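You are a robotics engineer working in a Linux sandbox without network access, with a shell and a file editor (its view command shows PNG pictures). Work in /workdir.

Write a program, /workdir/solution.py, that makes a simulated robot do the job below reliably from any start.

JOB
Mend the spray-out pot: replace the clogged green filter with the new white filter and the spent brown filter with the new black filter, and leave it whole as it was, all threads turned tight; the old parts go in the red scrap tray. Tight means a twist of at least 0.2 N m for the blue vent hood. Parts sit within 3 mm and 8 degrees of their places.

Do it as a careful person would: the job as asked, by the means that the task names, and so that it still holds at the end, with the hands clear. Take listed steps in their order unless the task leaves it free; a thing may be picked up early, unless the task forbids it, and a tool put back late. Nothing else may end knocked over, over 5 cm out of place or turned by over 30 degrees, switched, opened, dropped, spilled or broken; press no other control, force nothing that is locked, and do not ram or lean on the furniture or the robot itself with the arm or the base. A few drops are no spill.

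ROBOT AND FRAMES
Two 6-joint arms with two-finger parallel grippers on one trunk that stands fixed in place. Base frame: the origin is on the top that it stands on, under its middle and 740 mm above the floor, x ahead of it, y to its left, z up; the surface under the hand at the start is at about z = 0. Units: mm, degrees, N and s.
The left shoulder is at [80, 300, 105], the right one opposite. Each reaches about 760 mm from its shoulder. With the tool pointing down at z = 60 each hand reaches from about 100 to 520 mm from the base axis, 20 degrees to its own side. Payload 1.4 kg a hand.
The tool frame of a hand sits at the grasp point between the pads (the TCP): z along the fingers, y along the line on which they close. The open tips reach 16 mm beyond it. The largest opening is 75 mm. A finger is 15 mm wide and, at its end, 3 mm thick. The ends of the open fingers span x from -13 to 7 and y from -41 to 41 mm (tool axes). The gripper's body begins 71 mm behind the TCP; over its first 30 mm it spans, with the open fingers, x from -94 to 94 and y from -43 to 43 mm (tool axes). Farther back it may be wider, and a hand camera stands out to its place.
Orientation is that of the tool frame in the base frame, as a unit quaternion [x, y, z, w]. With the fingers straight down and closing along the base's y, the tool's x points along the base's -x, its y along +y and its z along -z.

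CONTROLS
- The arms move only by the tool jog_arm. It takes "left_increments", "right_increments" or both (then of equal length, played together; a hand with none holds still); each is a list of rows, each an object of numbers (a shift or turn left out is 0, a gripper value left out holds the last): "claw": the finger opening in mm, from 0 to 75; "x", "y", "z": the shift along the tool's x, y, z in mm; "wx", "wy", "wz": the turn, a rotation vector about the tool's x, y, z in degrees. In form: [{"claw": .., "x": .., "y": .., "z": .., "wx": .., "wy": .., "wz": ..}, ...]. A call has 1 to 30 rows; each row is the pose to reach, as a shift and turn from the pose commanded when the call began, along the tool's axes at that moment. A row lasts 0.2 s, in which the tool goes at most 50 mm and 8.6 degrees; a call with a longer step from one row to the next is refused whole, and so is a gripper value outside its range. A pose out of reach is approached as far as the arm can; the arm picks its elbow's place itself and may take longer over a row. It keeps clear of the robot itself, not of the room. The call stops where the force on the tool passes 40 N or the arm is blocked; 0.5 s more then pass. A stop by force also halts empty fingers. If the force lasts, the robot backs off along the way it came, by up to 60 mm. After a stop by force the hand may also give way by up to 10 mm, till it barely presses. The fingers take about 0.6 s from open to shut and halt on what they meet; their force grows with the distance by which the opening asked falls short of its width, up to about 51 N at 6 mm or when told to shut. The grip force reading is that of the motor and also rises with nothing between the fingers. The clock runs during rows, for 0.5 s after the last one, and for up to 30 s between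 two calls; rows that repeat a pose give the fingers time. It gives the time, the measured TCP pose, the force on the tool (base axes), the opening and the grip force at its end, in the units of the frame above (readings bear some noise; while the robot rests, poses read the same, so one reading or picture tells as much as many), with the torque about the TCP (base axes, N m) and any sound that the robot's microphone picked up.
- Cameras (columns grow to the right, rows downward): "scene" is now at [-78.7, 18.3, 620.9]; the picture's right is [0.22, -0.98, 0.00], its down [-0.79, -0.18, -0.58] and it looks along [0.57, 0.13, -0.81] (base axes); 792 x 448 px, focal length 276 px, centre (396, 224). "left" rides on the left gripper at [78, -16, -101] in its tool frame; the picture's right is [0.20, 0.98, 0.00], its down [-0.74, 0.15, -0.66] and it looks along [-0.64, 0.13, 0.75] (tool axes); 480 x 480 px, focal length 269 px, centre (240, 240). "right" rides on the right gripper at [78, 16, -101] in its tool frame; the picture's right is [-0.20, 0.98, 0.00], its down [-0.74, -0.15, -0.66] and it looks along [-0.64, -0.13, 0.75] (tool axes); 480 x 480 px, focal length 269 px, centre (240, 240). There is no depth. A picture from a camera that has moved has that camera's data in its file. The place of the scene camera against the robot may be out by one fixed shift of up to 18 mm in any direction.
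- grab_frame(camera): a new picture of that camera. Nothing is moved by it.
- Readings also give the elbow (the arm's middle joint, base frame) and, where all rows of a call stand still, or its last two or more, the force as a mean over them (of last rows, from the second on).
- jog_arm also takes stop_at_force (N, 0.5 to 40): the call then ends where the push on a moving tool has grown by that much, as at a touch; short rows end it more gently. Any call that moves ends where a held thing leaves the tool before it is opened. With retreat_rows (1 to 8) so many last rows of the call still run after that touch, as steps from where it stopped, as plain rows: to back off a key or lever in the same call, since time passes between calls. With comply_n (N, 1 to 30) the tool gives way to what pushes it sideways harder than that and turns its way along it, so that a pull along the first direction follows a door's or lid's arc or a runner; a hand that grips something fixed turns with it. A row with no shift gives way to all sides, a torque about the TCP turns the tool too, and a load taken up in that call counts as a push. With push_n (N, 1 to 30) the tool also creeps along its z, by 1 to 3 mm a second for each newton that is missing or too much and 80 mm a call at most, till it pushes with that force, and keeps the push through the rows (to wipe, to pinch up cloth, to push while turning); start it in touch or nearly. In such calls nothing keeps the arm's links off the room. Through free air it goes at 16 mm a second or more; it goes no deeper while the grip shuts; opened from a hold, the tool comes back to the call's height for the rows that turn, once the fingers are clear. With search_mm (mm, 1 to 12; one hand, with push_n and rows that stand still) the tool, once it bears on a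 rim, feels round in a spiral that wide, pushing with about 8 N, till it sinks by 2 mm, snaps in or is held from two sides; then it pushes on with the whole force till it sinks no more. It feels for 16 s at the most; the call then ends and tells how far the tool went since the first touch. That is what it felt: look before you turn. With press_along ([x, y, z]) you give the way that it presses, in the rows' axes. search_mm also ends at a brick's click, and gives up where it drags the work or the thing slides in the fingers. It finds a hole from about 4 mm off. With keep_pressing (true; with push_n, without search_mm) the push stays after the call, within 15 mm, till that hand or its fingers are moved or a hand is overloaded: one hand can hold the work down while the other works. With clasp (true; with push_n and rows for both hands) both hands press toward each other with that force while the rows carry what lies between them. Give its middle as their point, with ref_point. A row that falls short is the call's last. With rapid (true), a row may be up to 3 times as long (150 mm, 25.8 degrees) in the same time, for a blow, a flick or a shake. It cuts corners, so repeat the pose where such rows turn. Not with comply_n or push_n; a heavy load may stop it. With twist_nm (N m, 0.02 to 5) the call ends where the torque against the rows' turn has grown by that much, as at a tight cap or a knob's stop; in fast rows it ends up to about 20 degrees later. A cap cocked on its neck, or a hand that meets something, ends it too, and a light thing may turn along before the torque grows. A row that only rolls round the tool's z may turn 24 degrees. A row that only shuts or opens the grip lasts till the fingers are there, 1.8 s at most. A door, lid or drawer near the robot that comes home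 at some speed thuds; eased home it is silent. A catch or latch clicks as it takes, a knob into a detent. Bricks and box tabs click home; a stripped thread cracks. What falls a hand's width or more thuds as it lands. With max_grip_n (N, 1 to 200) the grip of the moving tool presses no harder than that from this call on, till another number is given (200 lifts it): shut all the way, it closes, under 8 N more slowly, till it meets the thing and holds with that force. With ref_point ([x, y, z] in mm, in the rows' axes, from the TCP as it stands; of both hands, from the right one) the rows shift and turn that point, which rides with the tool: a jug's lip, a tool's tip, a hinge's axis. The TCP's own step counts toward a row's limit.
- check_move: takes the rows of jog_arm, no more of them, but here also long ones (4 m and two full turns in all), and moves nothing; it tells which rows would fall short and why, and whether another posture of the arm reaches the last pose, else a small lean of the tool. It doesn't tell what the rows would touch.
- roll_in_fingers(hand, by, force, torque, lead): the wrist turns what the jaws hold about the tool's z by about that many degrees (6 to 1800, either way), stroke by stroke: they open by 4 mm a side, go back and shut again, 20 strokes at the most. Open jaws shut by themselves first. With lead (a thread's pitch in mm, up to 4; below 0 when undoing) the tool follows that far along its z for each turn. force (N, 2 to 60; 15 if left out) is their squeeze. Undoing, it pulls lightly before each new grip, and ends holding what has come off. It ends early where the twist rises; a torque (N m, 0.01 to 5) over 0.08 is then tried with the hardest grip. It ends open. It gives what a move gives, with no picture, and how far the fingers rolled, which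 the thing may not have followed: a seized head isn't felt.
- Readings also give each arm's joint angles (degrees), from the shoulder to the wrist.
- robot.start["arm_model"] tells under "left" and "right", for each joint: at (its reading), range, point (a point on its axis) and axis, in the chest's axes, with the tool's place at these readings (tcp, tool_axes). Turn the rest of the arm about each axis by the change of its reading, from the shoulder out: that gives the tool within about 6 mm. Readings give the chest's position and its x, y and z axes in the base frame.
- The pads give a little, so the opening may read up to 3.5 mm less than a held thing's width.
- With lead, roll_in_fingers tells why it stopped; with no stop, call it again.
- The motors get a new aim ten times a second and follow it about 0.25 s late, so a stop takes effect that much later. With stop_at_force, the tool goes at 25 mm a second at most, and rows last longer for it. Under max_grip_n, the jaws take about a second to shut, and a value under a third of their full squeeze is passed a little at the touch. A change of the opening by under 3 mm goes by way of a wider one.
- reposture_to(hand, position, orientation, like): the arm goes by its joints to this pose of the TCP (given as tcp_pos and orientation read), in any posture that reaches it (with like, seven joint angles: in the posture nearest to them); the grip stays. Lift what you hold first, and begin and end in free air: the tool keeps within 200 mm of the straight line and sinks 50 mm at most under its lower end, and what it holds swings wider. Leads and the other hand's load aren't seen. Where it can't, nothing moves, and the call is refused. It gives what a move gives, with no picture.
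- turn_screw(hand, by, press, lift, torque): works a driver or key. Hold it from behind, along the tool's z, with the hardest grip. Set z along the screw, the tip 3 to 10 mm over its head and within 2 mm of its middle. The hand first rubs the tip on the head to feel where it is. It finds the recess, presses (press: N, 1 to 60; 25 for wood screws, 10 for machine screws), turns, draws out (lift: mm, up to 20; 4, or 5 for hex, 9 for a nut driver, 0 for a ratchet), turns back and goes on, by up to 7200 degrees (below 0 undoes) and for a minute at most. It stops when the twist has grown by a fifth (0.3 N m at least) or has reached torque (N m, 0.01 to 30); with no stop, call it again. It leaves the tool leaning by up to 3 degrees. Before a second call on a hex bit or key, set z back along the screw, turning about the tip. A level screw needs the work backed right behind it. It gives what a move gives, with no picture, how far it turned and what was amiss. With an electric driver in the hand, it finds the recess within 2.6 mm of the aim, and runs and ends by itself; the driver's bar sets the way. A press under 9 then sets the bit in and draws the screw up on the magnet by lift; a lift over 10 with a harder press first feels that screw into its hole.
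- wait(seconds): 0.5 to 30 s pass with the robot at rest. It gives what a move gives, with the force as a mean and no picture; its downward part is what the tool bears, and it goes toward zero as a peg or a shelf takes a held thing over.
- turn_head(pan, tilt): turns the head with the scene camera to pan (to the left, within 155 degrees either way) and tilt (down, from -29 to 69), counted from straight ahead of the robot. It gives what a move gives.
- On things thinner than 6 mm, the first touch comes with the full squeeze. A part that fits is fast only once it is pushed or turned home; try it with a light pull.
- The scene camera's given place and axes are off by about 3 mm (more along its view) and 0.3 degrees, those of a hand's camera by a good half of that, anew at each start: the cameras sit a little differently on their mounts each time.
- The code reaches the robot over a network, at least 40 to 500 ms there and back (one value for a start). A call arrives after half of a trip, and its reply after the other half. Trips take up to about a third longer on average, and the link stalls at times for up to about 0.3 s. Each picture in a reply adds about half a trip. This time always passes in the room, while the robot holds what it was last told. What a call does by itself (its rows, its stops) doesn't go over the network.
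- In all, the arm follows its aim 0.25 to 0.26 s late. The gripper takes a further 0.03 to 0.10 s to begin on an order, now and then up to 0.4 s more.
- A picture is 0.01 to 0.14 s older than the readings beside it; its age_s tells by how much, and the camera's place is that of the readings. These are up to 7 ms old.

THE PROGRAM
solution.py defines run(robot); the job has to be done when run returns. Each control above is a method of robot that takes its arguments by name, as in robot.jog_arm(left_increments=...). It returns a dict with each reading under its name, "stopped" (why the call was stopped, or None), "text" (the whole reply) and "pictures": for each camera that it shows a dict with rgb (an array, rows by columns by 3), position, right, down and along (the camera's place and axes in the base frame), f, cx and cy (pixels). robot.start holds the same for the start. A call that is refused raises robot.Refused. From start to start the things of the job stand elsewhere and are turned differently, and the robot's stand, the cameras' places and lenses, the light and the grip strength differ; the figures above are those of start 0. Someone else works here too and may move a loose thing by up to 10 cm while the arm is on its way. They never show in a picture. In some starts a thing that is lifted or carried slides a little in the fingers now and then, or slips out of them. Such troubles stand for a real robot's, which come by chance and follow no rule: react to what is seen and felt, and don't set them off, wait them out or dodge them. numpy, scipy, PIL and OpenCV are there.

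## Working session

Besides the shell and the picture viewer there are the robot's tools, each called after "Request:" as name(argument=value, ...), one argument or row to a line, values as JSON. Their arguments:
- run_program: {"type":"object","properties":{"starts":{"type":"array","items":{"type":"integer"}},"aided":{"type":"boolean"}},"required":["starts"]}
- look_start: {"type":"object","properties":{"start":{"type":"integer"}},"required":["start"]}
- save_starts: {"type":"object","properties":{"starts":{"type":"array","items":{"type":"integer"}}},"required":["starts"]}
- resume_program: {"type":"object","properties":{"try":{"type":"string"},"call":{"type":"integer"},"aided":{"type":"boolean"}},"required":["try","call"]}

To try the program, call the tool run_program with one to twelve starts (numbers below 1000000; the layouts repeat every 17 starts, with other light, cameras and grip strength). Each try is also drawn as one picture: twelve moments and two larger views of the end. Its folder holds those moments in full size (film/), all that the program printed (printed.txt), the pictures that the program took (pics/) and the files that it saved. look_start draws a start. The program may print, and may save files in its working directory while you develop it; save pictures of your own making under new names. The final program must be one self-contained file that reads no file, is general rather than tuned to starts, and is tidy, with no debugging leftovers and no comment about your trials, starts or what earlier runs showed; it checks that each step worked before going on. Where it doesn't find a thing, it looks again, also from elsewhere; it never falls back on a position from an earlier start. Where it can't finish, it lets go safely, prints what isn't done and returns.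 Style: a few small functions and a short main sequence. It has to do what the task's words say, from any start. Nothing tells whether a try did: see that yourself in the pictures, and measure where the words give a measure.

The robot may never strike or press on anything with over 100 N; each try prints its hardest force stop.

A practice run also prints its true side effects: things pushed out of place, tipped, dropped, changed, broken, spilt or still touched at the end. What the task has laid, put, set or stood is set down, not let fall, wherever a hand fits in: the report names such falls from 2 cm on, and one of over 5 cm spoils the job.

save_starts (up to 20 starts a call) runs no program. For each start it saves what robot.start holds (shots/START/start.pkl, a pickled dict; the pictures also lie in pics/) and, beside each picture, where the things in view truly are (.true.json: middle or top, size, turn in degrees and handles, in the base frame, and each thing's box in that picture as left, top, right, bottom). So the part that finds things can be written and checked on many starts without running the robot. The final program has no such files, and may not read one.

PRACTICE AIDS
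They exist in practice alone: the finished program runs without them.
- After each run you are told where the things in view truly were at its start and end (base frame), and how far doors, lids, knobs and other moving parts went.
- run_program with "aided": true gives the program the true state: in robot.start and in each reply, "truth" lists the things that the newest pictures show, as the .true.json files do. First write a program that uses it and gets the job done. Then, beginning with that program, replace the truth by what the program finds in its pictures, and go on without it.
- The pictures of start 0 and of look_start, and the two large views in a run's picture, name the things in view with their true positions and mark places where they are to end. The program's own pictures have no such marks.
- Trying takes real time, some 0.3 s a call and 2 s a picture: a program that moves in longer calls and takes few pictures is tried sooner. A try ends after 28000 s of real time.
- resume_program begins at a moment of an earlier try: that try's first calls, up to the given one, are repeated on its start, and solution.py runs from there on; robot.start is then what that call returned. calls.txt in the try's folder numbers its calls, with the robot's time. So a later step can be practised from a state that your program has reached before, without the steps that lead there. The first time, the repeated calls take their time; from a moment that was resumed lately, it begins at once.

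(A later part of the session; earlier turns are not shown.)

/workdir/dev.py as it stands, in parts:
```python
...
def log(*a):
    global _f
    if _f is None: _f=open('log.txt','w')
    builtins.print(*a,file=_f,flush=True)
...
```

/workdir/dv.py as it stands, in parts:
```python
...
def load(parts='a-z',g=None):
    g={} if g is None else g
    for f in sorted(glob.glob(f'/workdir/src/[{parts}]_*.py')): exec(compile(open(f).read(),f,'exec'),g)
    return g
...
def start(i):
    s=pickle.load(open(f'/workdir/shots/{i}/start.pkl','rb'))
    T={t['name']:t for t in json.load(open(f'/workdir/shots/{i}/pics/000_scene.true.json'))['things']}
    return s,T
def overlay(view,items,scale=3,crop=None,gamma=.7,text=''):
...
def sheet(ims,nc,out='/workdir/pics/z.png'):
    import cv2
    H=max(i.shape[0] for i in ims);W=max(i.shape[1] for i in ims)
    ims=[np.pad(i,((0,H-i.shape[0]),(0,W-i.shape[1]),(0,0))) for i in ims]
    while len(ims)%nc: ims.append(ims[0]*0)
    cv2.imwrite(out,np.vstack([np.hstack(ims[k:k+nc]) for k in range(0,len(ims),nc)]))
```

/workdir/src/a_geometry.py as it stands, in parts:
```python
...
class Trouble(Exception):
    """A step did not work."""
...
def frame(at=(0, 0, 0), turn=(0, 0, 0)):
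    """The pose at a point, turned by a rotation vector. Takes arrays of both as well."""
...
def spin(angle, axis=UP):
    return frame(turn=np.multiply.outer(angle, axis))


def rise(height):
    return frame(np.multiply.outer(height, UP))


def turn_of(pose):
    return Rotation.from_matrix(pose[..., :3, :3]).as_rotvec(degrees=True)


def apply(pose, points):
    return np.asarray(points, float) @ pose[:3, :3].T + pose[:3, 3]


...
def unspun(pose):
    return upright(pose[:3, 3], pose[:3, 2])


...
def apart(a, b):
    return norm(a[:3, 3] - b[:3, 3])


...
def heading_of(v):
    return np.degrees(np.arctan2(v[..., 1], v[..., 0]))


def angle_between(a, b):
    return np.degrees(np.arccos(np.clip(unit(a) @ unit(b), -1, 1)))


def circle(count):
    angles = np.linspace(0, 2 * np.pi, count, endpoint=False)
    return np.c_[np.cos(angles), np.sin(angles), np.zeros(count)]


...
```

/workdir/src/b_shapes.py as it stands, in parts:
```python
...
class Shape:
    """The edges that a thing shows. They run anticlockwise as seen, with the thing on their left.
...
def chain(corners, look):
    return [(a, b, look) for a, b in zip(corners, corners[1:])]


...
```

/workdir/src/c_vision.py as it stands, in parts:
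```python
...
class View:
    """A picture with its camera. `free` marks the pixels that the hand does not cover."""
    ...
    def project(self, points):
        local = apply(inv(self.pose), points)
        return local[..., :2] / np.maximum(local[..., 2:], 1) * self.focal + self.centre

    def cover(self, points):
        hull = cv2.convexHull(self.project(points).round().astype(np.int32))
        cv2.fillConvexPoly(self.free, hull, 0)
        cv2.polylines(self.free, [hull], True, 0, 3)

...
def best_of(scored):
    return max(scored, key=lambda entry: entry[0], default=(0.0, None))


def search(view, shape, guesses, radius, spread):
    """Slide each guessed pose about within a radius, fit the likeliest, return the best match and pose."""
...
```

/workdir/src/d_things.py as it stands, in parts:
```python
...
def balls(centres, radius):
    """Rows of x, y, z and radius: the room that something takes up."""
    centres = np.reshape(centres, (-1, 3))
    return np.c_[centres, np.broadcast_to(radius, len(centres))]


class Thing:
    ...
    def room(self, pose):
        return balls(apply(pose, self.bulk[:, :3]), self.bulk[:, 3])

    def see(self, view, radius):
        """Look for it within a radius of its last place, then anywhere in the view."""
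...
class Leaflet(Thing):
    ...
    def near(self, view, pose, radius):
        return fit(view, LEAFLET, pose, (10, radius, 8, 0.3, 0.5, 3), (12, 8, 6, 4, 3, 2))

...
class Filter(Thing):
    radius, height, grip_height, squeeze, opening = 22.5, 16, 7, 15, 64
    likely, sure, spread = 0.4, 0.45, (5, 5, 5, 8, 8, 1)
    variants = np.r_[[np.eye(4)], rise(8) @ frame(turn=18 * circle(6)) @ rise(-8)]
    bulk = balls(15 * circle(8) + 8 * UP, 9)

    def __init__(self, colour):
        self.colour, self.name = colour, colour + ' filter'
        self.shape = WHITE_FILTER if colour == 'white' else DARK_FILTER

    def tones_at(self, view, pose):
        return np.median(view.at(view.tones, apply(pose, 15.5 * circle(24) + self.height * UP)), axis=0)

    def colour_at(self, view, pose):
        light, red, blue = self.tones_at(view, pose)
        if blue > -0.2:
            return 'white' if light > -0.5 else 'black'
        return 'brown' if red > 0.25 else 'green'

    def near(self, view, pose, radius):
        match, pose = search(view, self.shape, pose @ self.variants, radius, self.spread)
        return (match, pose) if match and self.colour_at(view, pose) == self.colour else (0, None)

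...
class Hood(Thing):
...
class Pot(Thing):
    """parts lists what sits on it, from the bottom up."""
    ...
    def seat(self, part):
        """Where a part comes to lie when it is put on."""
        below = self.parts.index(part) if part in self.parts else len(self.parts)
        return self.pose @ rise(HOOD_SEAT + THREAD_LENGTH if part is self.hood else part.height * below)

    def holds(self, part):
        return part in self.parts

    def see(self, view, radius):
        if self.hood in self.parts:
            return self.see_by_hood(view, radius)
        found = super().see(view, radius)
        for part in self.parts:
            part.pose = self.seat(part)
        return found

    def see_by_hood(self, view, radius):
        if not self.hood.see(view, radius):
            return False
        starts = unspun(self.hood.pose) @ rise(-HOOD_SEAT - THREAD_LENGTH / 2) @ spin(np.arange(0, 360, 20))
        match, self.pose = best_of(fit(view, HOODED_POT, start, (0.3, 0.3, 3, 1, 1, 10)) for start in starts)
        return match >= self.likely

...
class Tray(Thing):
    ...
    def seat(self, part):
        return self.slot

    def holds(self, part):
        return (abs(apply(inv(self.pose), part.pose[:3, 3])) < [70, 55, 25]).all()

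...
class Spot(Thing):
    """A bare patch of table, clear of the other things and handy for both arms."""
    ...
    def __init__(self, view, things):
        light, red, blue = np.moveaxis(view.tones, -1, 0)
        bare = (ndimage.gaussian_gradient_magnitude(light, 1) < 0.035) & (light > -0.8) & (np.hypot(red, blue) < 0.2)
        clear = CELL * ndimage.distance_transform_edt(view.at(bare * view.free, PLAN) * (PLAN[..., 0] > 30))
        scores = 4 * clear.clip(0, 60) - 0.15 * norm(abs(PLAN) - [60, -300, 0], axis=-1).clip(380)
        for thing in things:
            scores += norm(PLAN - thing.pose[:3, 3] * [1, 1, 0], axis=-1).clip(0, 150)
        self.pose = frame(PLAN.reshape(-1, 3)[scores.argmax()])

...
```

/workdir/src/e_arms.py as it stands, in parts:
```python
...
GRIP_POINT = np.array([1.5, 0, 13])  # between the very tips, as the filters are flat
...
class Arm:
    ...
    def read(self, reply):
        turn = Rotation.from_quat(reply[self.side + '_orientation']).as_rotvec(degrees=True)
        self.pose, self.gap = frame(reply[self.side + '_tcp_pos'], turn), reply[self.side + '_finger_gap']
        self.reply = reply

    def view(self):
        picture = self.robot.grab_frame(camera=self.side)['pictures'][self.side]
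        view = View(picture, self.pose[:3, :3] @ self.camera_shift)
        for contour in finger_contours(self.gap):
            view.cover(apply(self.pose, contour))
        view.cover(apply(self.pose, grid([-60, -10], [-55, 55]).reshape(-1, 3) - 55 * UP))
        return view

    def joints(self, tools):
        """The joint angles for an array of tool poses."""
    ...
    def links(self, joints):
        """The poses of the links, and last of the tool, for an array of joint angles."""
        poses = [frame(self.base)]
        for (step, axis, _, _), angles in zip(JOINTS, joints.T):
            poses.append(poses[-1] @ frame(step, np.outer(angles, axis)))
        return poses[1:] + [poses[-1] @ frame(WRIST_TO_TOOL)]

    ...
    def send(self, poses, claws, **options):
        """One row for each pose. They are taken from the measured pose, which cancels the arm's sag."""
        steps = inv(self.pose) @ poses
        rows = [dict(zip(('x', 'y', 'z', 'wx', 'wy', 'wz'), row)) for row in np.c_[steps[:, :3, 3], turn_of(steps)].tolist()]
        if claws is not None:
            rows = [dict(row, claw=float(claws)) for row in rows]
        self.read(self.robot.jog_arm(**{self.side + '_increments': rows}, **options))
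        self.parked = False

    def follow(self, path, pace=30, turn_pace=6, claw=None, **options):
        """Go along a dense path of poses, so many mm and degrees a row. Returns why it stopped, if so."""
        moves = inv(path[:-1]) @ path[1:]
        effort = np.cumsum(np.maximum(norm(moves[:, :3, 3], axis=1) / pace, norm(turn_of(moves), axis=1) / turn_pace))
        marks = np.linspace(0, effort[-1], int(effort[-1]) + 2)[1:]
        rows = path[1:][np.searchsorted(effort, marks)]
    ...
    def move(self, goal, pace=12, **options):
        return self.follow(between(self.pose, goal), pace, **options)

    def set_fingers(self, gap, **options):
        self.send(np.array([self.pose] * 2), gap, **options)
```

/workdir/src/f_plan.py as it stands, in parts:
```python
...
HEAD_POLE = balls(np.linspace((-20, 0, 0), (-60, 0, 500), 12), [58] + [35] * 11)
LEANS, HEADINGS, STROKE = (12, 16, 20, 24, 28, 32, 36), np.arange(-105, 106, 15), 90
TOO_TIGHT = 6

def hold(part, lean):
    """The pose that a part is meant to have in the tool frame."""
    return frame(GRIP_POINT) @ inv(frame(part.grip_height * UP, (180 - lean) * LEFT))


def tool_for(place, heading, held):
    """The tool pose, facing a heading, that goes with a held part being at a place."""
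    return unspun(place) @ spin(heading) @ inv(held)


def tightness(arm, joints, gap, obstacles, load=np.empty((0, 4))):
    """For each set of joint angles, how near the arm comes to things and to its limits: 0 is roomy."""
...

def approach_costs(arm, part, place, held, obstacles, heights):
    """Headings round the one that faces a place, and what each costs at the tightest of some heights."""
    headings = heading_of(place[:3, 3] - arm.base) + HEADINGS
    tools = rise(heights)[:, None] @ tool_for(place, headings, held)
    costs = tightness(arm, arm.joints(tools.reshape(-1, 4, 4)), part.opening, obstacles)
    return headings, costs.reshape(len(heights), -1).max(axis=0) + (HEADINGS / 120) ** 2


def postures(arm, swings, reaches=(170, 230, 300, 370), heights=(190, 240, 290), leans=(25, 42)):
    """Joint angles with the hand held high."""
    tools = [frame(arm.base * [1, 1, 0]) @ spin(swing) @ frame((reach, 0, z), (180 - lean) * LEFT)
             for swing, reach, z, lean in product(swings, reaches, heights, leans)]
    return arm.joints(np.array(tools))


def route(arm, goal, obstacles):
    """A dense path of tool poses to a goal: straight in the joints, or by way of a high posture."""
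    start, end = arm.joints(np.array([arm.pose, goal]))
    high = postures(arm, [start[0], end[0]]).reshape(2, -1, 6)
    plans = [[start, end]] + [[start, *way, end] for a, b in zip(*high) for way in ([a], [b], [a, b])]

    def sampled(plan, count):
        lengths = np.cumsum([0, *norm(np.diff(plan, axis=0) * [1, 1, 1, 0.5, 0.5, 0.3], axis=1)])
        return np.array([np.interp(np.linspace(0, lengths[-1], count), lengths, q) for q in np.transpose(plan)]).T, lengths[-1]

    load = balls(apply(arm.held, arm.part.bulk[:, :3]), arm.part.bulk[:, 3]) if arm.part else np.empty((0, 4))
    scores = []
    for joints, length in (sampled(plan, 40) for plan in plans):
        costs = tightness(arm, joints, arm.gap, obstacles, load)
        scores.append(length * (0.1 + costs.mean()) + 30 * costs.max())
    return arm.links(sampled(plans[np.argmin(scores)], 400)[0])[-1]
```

View /workdir/pics/z.png

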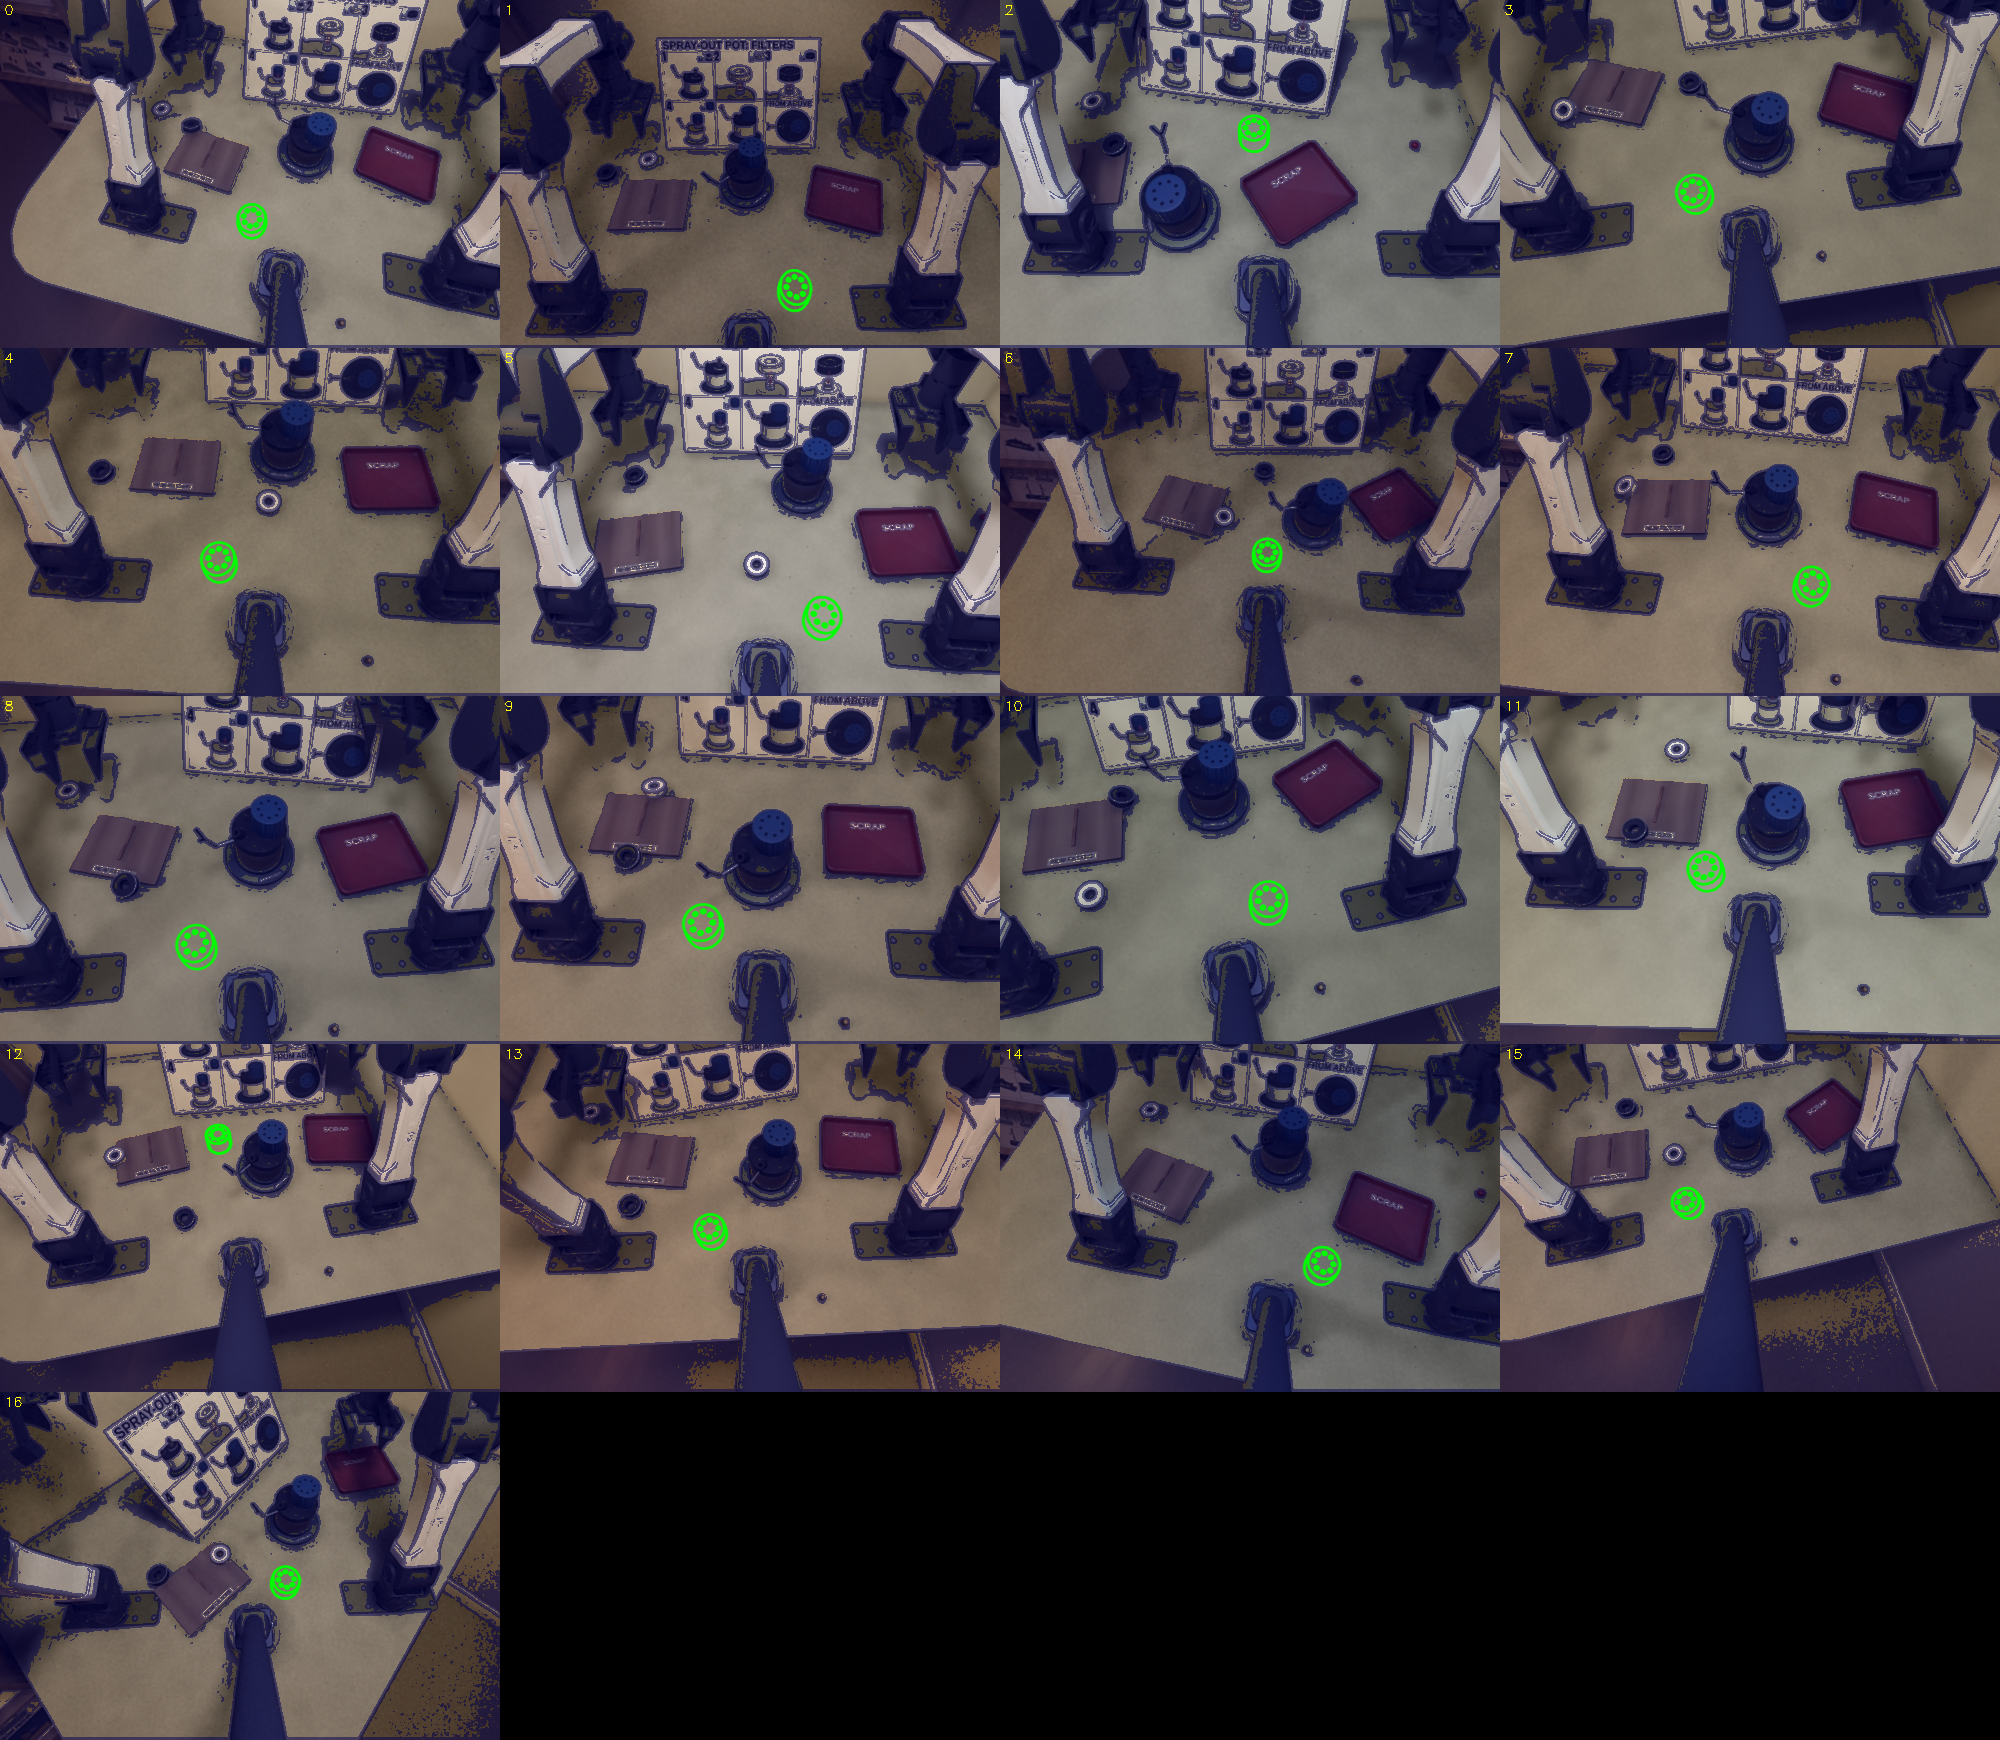

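```bash
cd /workdir; sed -i 's/(PLAN\[..., 0\] > 30))/(PLAN[..., 0] > 50))/' src/d_things.py
python - <<'E'
s=open('src/f_plan.py').read()
a=s.index("def approach_costs"); b=s.index("def postures")
s=s[:a]+'''def best_heading(arm, part, place, held, obstacles, turning=False):
    """The cost and heading of the roomiest way down to a place; turning asks room for strokes too."""
    headings = heading_of(place[:3, 3] - arm.base) + HEADINGS
    tools = rise([0, 25, HOVER])[:, None] @ tool_for(place, headings, held)
    costs = tightness(arm, arm.joints(tools.reshape(-1, 4, 4)), part.opening, obstacles).reshape(3, -1)
    strokes = ndimage.maximum_filter1d(costs[0], STROKE // 15 + 1, mode='constant', cval=np.inf) if turning else 0
    costs = costs.max(axis=0) + strokes + (HEADINGS / 120) ** 2 + (norm((place[:3, 3] - arm.base)[:2]) / 500) ** 4
    return costs.min(), headings[costs.argmin()]


'''+s[b:]
s=s.replace("TOO_TIGHT = 6","TOO_TIGHT, HOVER = 6, 55")
s=s.replace("load = balls(apply(arm.held, arm.part.bulk[:, :3]), arm.part.bulk[:, 3]) if arm.part else np.empty((0, 4))","load = arm.part.room(arm.held) if arm.part else np.empty((0, 4))")
open('src/f_plan.py','w').write(s)
E
cat > src/g_bench.py <<'E'
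# ---------------------------------------------------------------- the bench

class Bench:
    """The robot and what it knows of the things before it."""

    def __init__(self, robot):
        self.robot, self.arms = robot, [Arm(robot, side) for side in ('left', 'right')]
        self.green, self.brown, self.white, self.black = map(Filter, ('green', 'brown', 'white', 'black'))
        self.hood, self.tray, self.leaflet = Hood(), Tray(), Leaflet()
        self.pot = Pot([self.green, self.brown], self.hood)
        self.things = [self.leaflet, self.pot, self.tray, self.hood, self.green, self.brown, self.white, self.black]

    def other(self, arm):
        return self.arms[arm is self.arms[0]]

    def obstacles(self, arm, ignored=None):
        other = self.other(arm)
        return np.vstack([HEAD_POLE, other.room(other.joints(other.pose[None]), other.gap)[0]]
                         + [thing.room(thing.pose) for thing in self.things
                            if thing.pose is not None and thing not in (ignored, arm.part)])

    def travel(self, arm, goal, claw=None):
        stopped = arm.follow(route(arm, goal, self.obstacles(arm)), claw=claw)
        if stopped or apart(arm.pose, goal) > 20:
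            raise Trouble(f'the {arm.side} hand was held up on its way')

    def withdraw(self, arm, swing=0):
        """Hold a hand high and close in, swung inward by about so much."""
        choices = postures(arm, arm.sign * (swing - np.array([0, 10, 20, 35])), (220, 180), (200, 230), (20, 30))
        costs = tightness(arm, choices, 75, self.obstacles(arm)) + 0.02 * np.arange(len(choices))
        self.travel(arm, arm.links(choices)[-1][costs.argmin()])
        arm.parked = swing == 0

    def park(self, *arms):
        for arm in arms:
            if not arm.parked:
                self.withdraw(arm)

    def head_view(self):
        return View(self.robot.grab_frame(camera='scene')['pictures']['scene'])

    def views(self):
        """Ever more thorough looks over the table."""
        yield self.head_view()
        self.park(*self.arms)
        yield self.head_view()
        for arm in self.arms:
            for swing in (-25, 25, 60, 90):
                self.withdraw(arm, swing)
                yield arm.view()
                yield self.head_view()
            self.park(arm)

    def find(self, thing):
        if not any(thing.see(view, 30) for view in self.views()):
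            raise Trouble(f'the {thing.name} is nowhere to be seen')

    def look(self, arm, thing, radius):
        """Look with a hand's camera at a thing, and at how a held part sits in the fingers."""
        view = arm.view()
        if arm.part:
            match, pose = arm.part.near(view, arm.pose @ arm.held, 5)
            if match >= arm.part.likely:
                arm.take(arm.part, pose)
            view.cover(apply(arm.pose @ arm.held, [(arm.part.radius + 1) * circle(24) + z * UP
                                                   for z in (0, arm.part.height)]).reshape(-1, 3))
        return thing.see(view, radius)


E
python - <<'E'
s=open('src/e_arms.py').read()
s=s.replace('''    def view(self):''','''    def take(self, part, pose):
        """Note that a part is in the fingers, and where."""
        held = inv(self.pose) @ pose
        self.part, self.held = part, held @ spin(heading_of(-held[0]))

    def view(self):''')
s=s.replace('''        self.parked = False

    def follow''','''        self.parked = False
        if self.part and self.gap < 2 * self.part.radius - 8:
            part, self.part = self.part, None
            part.pose = None
            raise Trouble(f'the {part.name} slipped out of the fingers')

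    def follow''')
open('src/e_arms.py','w').write(s)
E
cat > src/h_steps.py <<'E'
# ---------------------------------------------------------------- steps

UNDO, DO_UP = 1, -1
PUSH, TIGHT = 12, 0.35
RETRIES = np.array([(0, 0, 0), (2.5, 0, 0), (-2.5, 0, 0), (0, 2.5, 0), (0, -2.5, 0), (5, 0, 0), (-5, 0, 0)])


def survey(bench):
    """Draw both hands back and note where everything is."""
    for view in (View(bench.robot.start['pictures']['scene']), None):
        view = view or bench.head_view()
        for thing in (bench.leaflet, bench.pot, bench.tray, bench.white, bench.black):
            thing.see(view, 15)
        bench.park(*bench.arms)
    for thing in (bench.pot, bench.tray, bench.white, bench.black):
        if thing.pose is None:
            bench.find(thing)


def choose_arm(bench, part, places, turning=False):
    """The arm that serves some places best, set to the lean that suits them; None if there is none."""
    choices = []
    for arm, lean in product(bench.arms, LEANS):
        obstacles = bench.obstacles(arm, part, alone=True)
        costs = [best_heading(arm, part, place, hold(part, lean), obstacles, turning and place is part.pose)[0]
                 for place in places]
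        if max(costs) < TOO_TIGHT:
            choices.append((-sum(costs) - ((lean - 20) / 20) ** 2, (arm, lean)))
    if choices:
        arm, lean = best_of(choices)[1]
        arm.held = hold(part, lean)
        bench.park(bench.other(arm))
        return arm


def reach_over(bench, arm, part, thing, place, turning=False):
    """Bring the hand above place(), till a look at the thing from there confirms it. Returns the heading."""
    for _ in range(4):
        aimed = place()
        cost, heading = best_heading(arm, part, aimed, arm.held, bench.obstacles(arm, part), turning)
        if cost >= TOO_TIGHT:
            break
        bench.travel(arm, rise(HOVER + 10) @ tool_for(aimed, heading, arm.held), None if arm.part else part.opening)
        if not bench.look(arm, thing, 30):
            bench.find(thing)
            bench.park(bench.other(arm))
        elif apart(aimed, place()) < 35:
            return heading
    raise Trouble(f'the {arm.side} hand cannot get at the {thing.name}')


def close_in(bench, arm, thing, place, heading, height, tolerance):
    """Move and look by turns, till the hand is truly so high above place()."""
    for _ in range(4):
        aimed = place()
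        stopped = arm.move(rise(height) @ tool_for(aimed, heading, arm.held))
        if stopped or not bench.look(arm, thing, 5) or apart(aimed, place()) > 15:
            raise Trouble(f'the {thing.name} is not where it was')
        if apart(arm.pose, rise(height) @ tool_for(place(), heading, arm.held)) < tolerance:
            return


def grip(arm, part):
    arm.set_fingers(0, max_grip_n=part.squeeze)
    if abs(arm.gap - 2 * part.radius + 1) > 5:
        raise Trouble(f'the fingers did not close on the {part.name}')


def strokes(bench, arm, heading, way):
    """Set the open hand on the hood again and again, and yield the path of each stroke."""
    hood, angles = bench.hood, heading + way * STROKE * np.array([0, 0.5, -0.5])
    seen = []
    for before, angle in zip([heading, *angles], angles):
        arm.follow(tool_for(hood.pose, np.linspace(before, angle, 100), arm.held))
        if not bench.look(arm, hood, 5):
            raise Trouble('the hood is not where it was')
        seen.append([*hood.pose[:3, 3], *turn_of(unspun(hood.pose))])
    # The hood seems to move as the hand goes round it, so the stroke follows a curve through the three looks.
    sweep = np.linspace(angles[2], angles[1], 101)
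    curve = np.vander(sweep, 3) @ np.polyfit(angles, seen, 2)
    path = frame(curve[:, :3], curve[:, 3:]) @ spin(sweep) @ inv(arm.held)
    while True:
        close_in(bench, arm, hood, lambda: hood.pose, sweep[0], 0, 1.5)
        path = frame(tool_for(hood.pose, sweep[0], arm.held)[:3, 3] - path[0, :3, 3]) @ path
        grip(arm, hood)
        yield path
        arm.set_fingers(hood.opening)
        arm.follow(path[norm(path[:, :3, :3] - arm.pose[:3, :3], axis=(1, 2)).argmin() + 1::-1])


def unscrew(bench, arm, heading):
    for count, path in enumerate(strokes(bench, arm, heading, UNDO)):
        if count < 9:
            arm.follow(path, **({'push_n': PUSH, 'press_along': (-arm.pose[2, :3]).tolist()} if count == 0 else {}))
        else:
            arm.follow(path[:51])
            return


def tighten(bench):
    hood, pot = bench.hood, bench.pot
    arm = choose_arm(bench, hood, [hood.pose], turning=True)
    heading = reach_over(bench, arm, hood, pot, lambda: hood.pose, turning=True)
    for count, path in zip(range(12), strokes(bench, arm, heading, DO_UP)):
        if arm.follow(path, turn_pace=4, twist_nm=TIGHT, push_n=PUSH, press_along=(-arm.pose[2, :3]).tolist()):
            break
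    let_go(arm, hood)
    bench.look(arm, pot, 5)


def pick_up(bench, part, goal):
    pot = bench.pot
    source = pot if pot.holds(part) else part
    screwed = source is pot and part is bench.hood
    arm = choose_arm(bench, part, [part.pose, goal.seat(part)], screwed) or choose_arm(bench, part, [part.pose], screwed)
    if not arm:
        raise Trouble(f'neither hand can get at the {part.name}')
    heading = reach_over(bench, arm, part, source, lambda: part.pose, screwed)
    close_in(bench, arm, source, lambda: part.pose, heading, 20, 5)
    close_in(bench, arm, source, lambda: part.pose, heading, 0, 2)
    if screwed:
        unscrew(bench, arm, heading)
    else:
        grip(arm, part)
    arm.take(part, arm.pose @ arm.held)
    if source is pot:
        pot.parts.remove(part)
    arm.move(rise(HOVER) @ arm.pose, 6)
    return arm


def lower(arm, z):
    """Go straight down till the held part rests, at most till its underside is at height z."""
    for _ in range(5):
        before = arm.pose
        drop = (arm.pose @ arm.held)[2, 3] - z
        if drop < 1 or not arm.move(rise(-drop) @ arm.pose, 3, stop_at_force=6) or apart(before, arm.pose) < 2:
            return


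def let_go(arm, part):
    arm.part = None
    arm.set_fingers(part.opening)
    arm.move(rise(HOVER) @ arm.pose)


def put_on_post(bench, arm, part, heading):
    pot = bench.pot
    clear = (32 if part is bench.hood else POST_HEIGHT) + 7 - (pot.seat(part) - pot.pose)[2, 3]
    for offset in RETRIES:
        close_in(bench, arm, pot, lambda: frame(apply(spin(heading), offset)) @ pot.seat(part), heading, clear, 1)
        lower(arm, pot.seat(part)[2, 3] - 4)
        if (arm.pose @ arm.held)[2, 3] < pot.seat(part)[2, 3] + 6:
            return pot.parts.append(part)
        arm.move(rise(7) @ arm.pose)
    raise Trouble(f'the {part.name} does not go onto the pot')


def put_down(bench, arm, goal):
    part = arm.part
    heading = reach_over(bench, arm, part, goal, lambda: goal.seat(part))
    if goal is bench.pot:
        put_on_post(bench, arm, part, heading)
    else:
        arm.move(rise(30) @ tool_for(frame(goal.seat(part)[:3, 3]), heading, arm.held))
        lower(arm, -15)
    part.pose = arm.pose @ arm.held
    let_go(arm, part)
    view = arm.view()
    if not (part.see(view, 8) and goal.see(view, 8) and goal.holds(part)):
        raise Trouble(f'the {part.name} has not stayed in its place')


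def free_spot(bench):
    return Spot(bench.head_view(), [thing for thing in (bench.pot, bench.white, bench.black) if thing.pose is not None])


def bring(bench, part, goal=None):
    """Take a part to the pot, the tray, or else a free spot on the table."""
    goal = goal or free_spot(bench)
    if part.pose is None:
        bench.find(part)
    put_down(bench, pick_up(bench, part, goal), goal)


def free_hands(bench):
    """Set down what a hand holds, and get the fingers clear."""
    for arm in bench.arms:
        if arm.part:
            put_down(bench, arm, free_spot(bench))
        elif not arm.parked:
            let_go(arm, bench.hood)


def persist(bench, step, *arguments):
    for _ in range(4):
        try:
            step(bench, *arguments)
            return True
        except (Trouble, bench.robot.Refused) as trouble:
            print(trouble)
            free_hands(bench)
    return False


def run(robot):
    bench = Bench(robot)
    steps = [('find the things', survey),
             ('take the hood off', bring, bench.hood),
             ('scrap the brown filter', bring, bench.brown, bench.tray),
             ('scrap the green filter', bring, bench.green, bench.tray),
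             ('fit the white filter', bring, bench.white, bench.pot),
             ('fit the black filter', bring, bench.black, bench.pot),
             ('put the hood on', bring, bench.hood, bench.pot),
             ('turn the hood tight', tighten)]
    while steps and persist(bench, *steps[0][1:]):
        steps.pop(0)
    bench.park(*bench.arms)
    print('Not done: ' + ', '.join(step[0] for step in steps) if steps else 'The pot is mended.')
E
python - <<'E'
s=open('src/g_bench.py').read()
a=s.index("    def obstacles"); b=s.index("    def travel")
s=s[:a]+'''    def obstacles(self, arm, ignored=None, alone=False):
        """Balls round all that an arm could hit; alone leaves out the other arm."""
        other = self.other(arm)
        rooms = [thing.room(thing.pose) for thing in self.things
                 if thing.pose is not None and thing not in (ignored, arm.part)]
        return np.vstack([HEAD_POLE, *rooms] + ([] if alone else [other.room(other.joints(other.pose[None]), 75)[0]]))

'''+s[b:]
open('src/g_bench.py','w').write(s)
s=open('src/d_things.py').read()
s=s.replace('''        if self.hood in self.parts:
            return self.see_by_hood(view, radius)
        found = super().see(view, radius)
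        for part in self.parts:
            part.pose = self.seat(part)
        return found
''','''        found = self.see_by_hood(view, radius) if self.holds(self.hood) else super().see(view, radius)
        for part in self.parts:
            if found and part is not self.hood:
                part.pose = self.seat(part)
        return found
''')
open('src/d_things.py','w').write(s)
E
cat > devtail.py <<'E'


# ================= DEV TAIL =================
import sys as _sys, time as _time, pickle as _pickle, os as _os, builtins as _bi, traceback as _tb
_sys.path.insert(0, '/workdir')
from dv import overlay as _overlay
np.set_printoptions(precision=1, suppress=True, linewidth=220)
_L = open('log.txt', 'w'); _T0 = _time.time(); _N = {'call': 0, 'view': -1, 'truth': {}}
_os.makedirs('ov', exist_ok=True)
def _log(*a): _bi.print(*a, file=_L, flush=True)
def print(*a): _bi.print(*a); _log('!!!', *a)
def _wrap(owner, name, after=None, before=None):
    f = owner[name] if isinstance(owner, dict) else getattr(owner, name)
    def g(*a, **k):
        if before: before(*a, **k)
        r = f(*a, **k)
        if after: after(r, *a, **k)
        return r
    if isinstance(owner, dict): owner[name] = g
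    else: setattr(owner, name, g)
class _Robot:
    def __init__(s, r): s.r = r; s.start = r.start; s.Refused = r.Refused
    def __getattr__(s, n):
        f = getattr(s.r, n)
        def g(**k):
            _N['call'] += 1; r = f(**k)
            for t in r.get('truth') or []: _N['truth'][t['name']] = t
            return r
        return g
def _pp(p): return 'None' if p is None else f"{p[:3,3]} t{turn_of(unspun(p))[:2]} h{heading_of(p[:,0]):.0f}"
def _sent(r, arm, poses, claws, **o):
    R = arm.reply; h = arm.side
    _log(f"  #{_N['call']} t{R['t']:.0f} {h[0]} n{len(poses)} claw={claws} { {k:v for k,v in o.items() if k!='press_along'} or ''} p{arm.pose[:3,3]} e{arm.pose[:3,3]-poses[-1][:3,3]} r{turn_of(arm.pose@inv(poses[-1]))} F{R[h+'_wrist_force']} T{R[h+'_ft_torque']} g{arm.gap}", R['stopped'] or '')
    extra = [l for l in R['text'].split('\n') if not l.startswith(('t:', 'left_', 'right_', 'chest', 'head pan', 'truth')) and l.strip()]
    if extra: _log('      TEXT', ' | '.join(extra)[:400])
_wrap(Arm, 'send', _sent)
def _viewed(r, v, pic, shift=(0, 0, 0)):
    _N['view'] += 1; v.n = _N['view']; v.items = []; v.txt = f'{v.n} '; v.pic = pic; v.shift = shift
_wrap(View, '__init__', _viewed)
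_TN = {'hood': 'blue vent hood', 'pot': 'spray-out pot', 'green filter': 'clogged green filter', 'brown filter': 'spent brown filter', 'scrap tray': 'red scrap tray'}
def _note(v, th, pose, m, tag=''):
    t = _N['truth'].get(_TN.get(th.name, th.name)); e = ''
    if t and 'centre' in t: e = f"true {t['centre']} yaw {t['yaw']} tilt {t['tilt']}"
    if isinstance(th, Filter) and pose is not None: e += f" tones {np.round(100*th.tones_at(v,pose))}"
    _log(f"    v{v.n} #{_N['call']} {tag}{th.name} m={m:.2f} {_pp(pose)} {e}")
    sh = getattr(th, 'shape', None)
    if isinstance(th, Pot): sh = HOODED_POT if th.holds(th.hood) else OPEN_POTS[len(th.parts)]
    if isinstance(th, Leaflet): sh = LEAFLET
    if isinstance(th, Tray): sh = Shape(lines=chain([(85,70,20),(-85,70,20),(-85,-70,20),(85,-70,20),(85,70,20)], ANY))
    if sh is not None and pose is not None: v.items.append((sh, pose))
    v.txt += f"{tag}{th.name[:5]} {m:.2f} "
    cv2.imwrite(f'ov/{v.n:03d}.jpg', _overlay(v, v.items, 2, text=v.txt), [cv2.IMWRITE_JPEG_QUALITY, 85])
    _pickle.dump(dict(pic=v.pic, shift=v.shift, free=np.packbits(v.free), items=[p for _, p in v.items], txt=v.txt, truth=dict(_N['truth'])), open(f'ov/{v.n:03d}.pkl', 'wb'))
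def _bo(r, scored): _N['m'] = r[0]; _N['p'] = r[1]
_wrap(globals(), 'best_of', _bo)
_depth = [0]
def _see(cls):
    f = cls.__dict__['see']
    def g(s, v, radius):
        _N['m'] = -1; _depth[0] += 1
        try: r = f(s, v, radius)
        finally: _depth[0] -= 1
        if not (cls is Thing and isinstance(s, Pot)): _note(v, s, s.pose if r else None, _N['m'], '' if r else 'NO ')
        return r
    cls.see = g
for _c in (Thing, Pot, Tray): _see(_c)
def _near(r, s, v, pose, radius):
    if _depth[0] == 0: _note(v, s, r[1] if r[1] is not None else _N['p'], r[0], 'held ')
for _c in (Filter, Hood): _wrap(_c, 'near', _near)
_wrap(Arm, 'take', lambda r, arm, part, pose: _log(f"    held {part.name} at {apply(arm.held, part.grip_height*UP)-GRIP_POINT} lean {angle_between(arm.held[:3,2],-UP):.1f} side {arm.held[1,2]*57.3:.1f}"))
for _n in [n for n in ('survey','bring','pick_up','put_down','put_on_post','tighten','unscrew','free_hands','lower','grip') if n in globals()]:
    _wrap(globals(), _n, before=lambda *a, _n=_n, **k: _log(f"== {_n} {[x.name for x in a if hasattr(x,'name')]} #{_N['call']} real {_time.time()-_T0:.0f}s cpu {_time.process_time():.0f}s"))
_wrap(globals(), 'choose_arm', lambda r, *a, **k: _log('   arm', r and (r.side, round(angle_between(r.held[:3,2], -UP)))))
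_wrap(globals(), 'reach_over', lambda r, b, arm, *a, **k: _log('   heading', round(r), 'rel', round(r - heading_of(arm.pose[:3,3] - arm.base))))
_run = run
def run(robot):
    try: globals().get('dev_run', _run)(_Robot(robot))
    except Exception: _log(_tb.format_exc()); raise
    _log(f"end real {_time.time()-_T0:.0f}s cpu {_time.process_time():.0f}s")
E
cat > build.sh <<'E'
#!/bin/bash
# build.sh [final | extra dev file]
cd /workdir
cat src/[a-h]_*.py > solution.py
if [ "$1" != final ]; then cat devtail.py $1 >> solution.py; fi
python -m pyflakes solution.py 2>/dev/null | head; python -c "import ast;ast.parse(open('solution.py').read())"
E
chmod +x build.sh; ./build.sh; cat > t_col.py <<'E'
from dv import *
load('a-d',globals())
L=pickle.load(open('runs/007_start0/log.pkl','rb')); ims=[]
for i,n in ((0,'brown'),(2,'brown'),(2,'green'),(3,'brown'),(4,'green'),(6,'green'),(7,'green'),(7,'brown'),(14,'white'),(15,'white'),(16,'black'),(17,'black'),(17,'white')):
    r=L[i]; v=View(list(r['pictures'].values())[0]); t=[t for t in r['truth'] if n in t['name']][0]
    F=Filter(n); m,p=search(v,F.shape,frame(np.array(t['centre'])-8*UP)@F.variants,20,F.spread)
    print(i,n,round(m,2),apply(p,8*UP)-t['centre'],turn_of(unspun(p)),t['tilt'],np.round(100*F.tones_at(v,p)),F.colour_at(v,p))
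    c=v.project(apply(p,8*UP)); ims.append(overlay(v,[(F.shape,p)],3,(c[0]-70,c[1]-60,c[0]+70,c[1]+60),text=f'{i} {m:.2f}'))
sheet(ims,4)
E
python t_col.py
```

```text
0 brown 0.46 [5.3 4.3 2.3] [ 2.4 -1.3  0. ] 0 [-202.   58.  -67.] brown
2 brown 0.37 [ 7.9  6.  -0.6] [ 3.3 -3.2  0. ] 0 [-226.   63.  -58.] brown
2 green 0.55 [5.3 7.4 0. ] [ 2.2 -1.4  0. ] 0 [-115.   -5.  -80.] green
3 brown 0.56 [5.8 0.8 0. ] [ 1.  -1.1  0. ] 0 [-211.   56.  -63.] brown
4 green 0.33 [5.7 6.7 2. ] [ 4.4 -3.4  0. ] 0 [-186.    0. -105.] green
6 green 0.42 [7.5 6.1 0.1] [ 3.9 -2.3  0. ] 0 [-181.   -1. -103.] green
7 green 0.53 [ 6.5  0.4 -0.1] [ 0.1 -1.6  0. ] 0 [-164.   -3. -105.] green
7 brown 0.64 [ 3.  -0.1  0.3] [ 0.  -1.4  0. ] 0 [-54.  40. -43.] brown
14 white 0.56 [1.1 7.7 2.1] [ 1.3 -1.7  0. ] 0 [67. -2.  6.] white
15 white 0.45 [0.8 6.8 1.3] [ 0.5 -1.2  0. ] 0 [54. -2.  6.] white
16 black 0.4 [4.9 2.  1.2] [ 0.6 17.5  0. ] 21 [-96.  -2.   9.] black
17 black 0.54 [ 2.1  0.7 -0.9] [-0.2 18.2  0. ] 21 [-67.  -3.  10.] black
17 white 0.51 [10.2  2.7 -3.3] [ 1.2 -1.7  0. ] 0 [7. 2. 1.] white
```

View /workdir/pics/z.png

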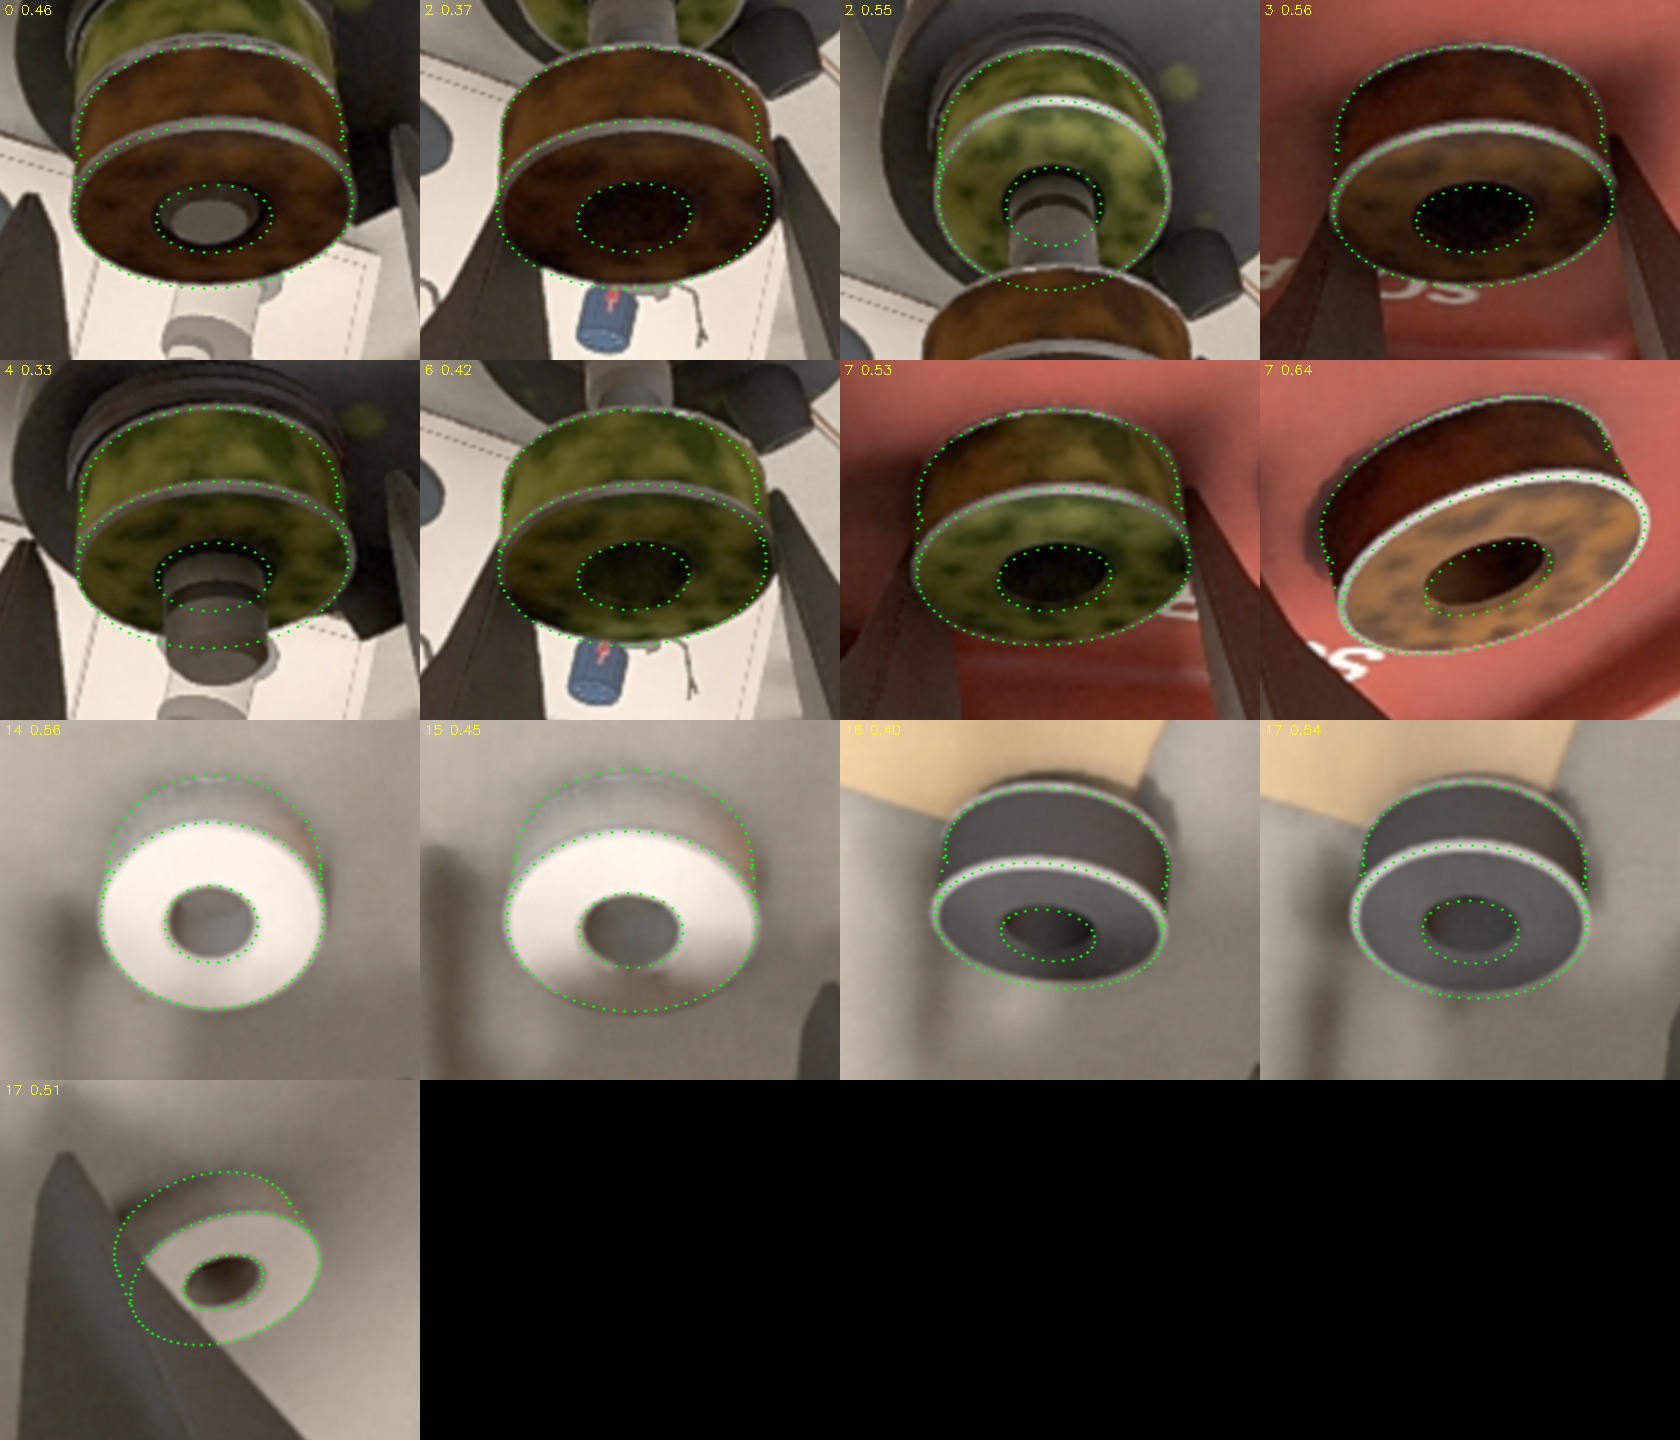

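```bash
cd /workdir; sed -i 's/likely, sure, spread = 0.4, 0.45, (5, 5, 5, 8, 8, 1)/likely, sure, spread = 0.3, 0.35, (5, 5, 5, 8, 8, 1)/' src/d_things.py; ./build.sh
```

```text
(no output)
```

Request:
run_program(
  starts=[0],
  aided=true,
)

```text
start 0: the program ran to its end; ended at 342 s after 181 calls; force stops 0; side effects: none; picture: runs/010_start0/film.png
truly, at the start (base frame, mm): spray-out pot middle [298.0, 1.0, 71.0], turned -112.0 degrees; white filter middle [339.0, 387.0, 8.0], turned -113.0 degrees; black filter middle [302.0, 286.0, 15.0], turned -75.0 degrees; blue vent hood middle [283.0, -34.0, 121.0], turned -112.0 degrees; scrap tray top [307.0, -239.0, 4.0], turned -105.0 degrees; red scrap tray middle [307.0, -239.0, 11.0], turned -105.0 degrees; red bead middle [318.0, -458.0, 7.0], turned -89.0 degrees; filter board middle [224.0, 218.0, 7.0], turned -97.0 degrees; spray-out pot leaflet middle [545.0, -26.0, 133.0], turned -86.0 degrees
truly, at the end (base frame, mm): spray-out pot middle [297.0, -3.0, 71.0], turned -107.0 degrees; white filter middle [339.0, 387.0, 8.0], turned -113.0 degrees; black filter middle [302.0, 286.0, 15.0], turned -75.0 degrees; blue vent hood middle [114.0, -82.0, 23.0], turned 48.0 degrees; clogged green filter middle [115.0, 11.0, 8.0], turned -80.0 degrees; spent brown filter middle [297.0, -271.0, 12.0], turned -124.0 degrees; scrap tray top [307.0, -239.0, 4.0], turned -105.0 degrees; red scrap tray middle [307.0, -239.0, 11.0], turned -105.0 degrees; filter board middle [224.0, 218.0, 7.0], turned -97.0 degrees; red bead middle [318.0, -458.0, 7.0], turned -89.0 degrees; spray-out pot leaflet middle [545.0, -26.0, 133.0], turned -86.0 degrees; brass key peg middle [-42.0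, -118.0, 11.0], turned -89.0 degrees
the right hand cannot get at the scrap tray
the green filter is not where it was
the left hand cannot get at the scrap tray
the fingers did not close on the green filter
Not done: scrap the green filter, fit the white filter, fit the black filter, put the hood on, turn the hood tight
```

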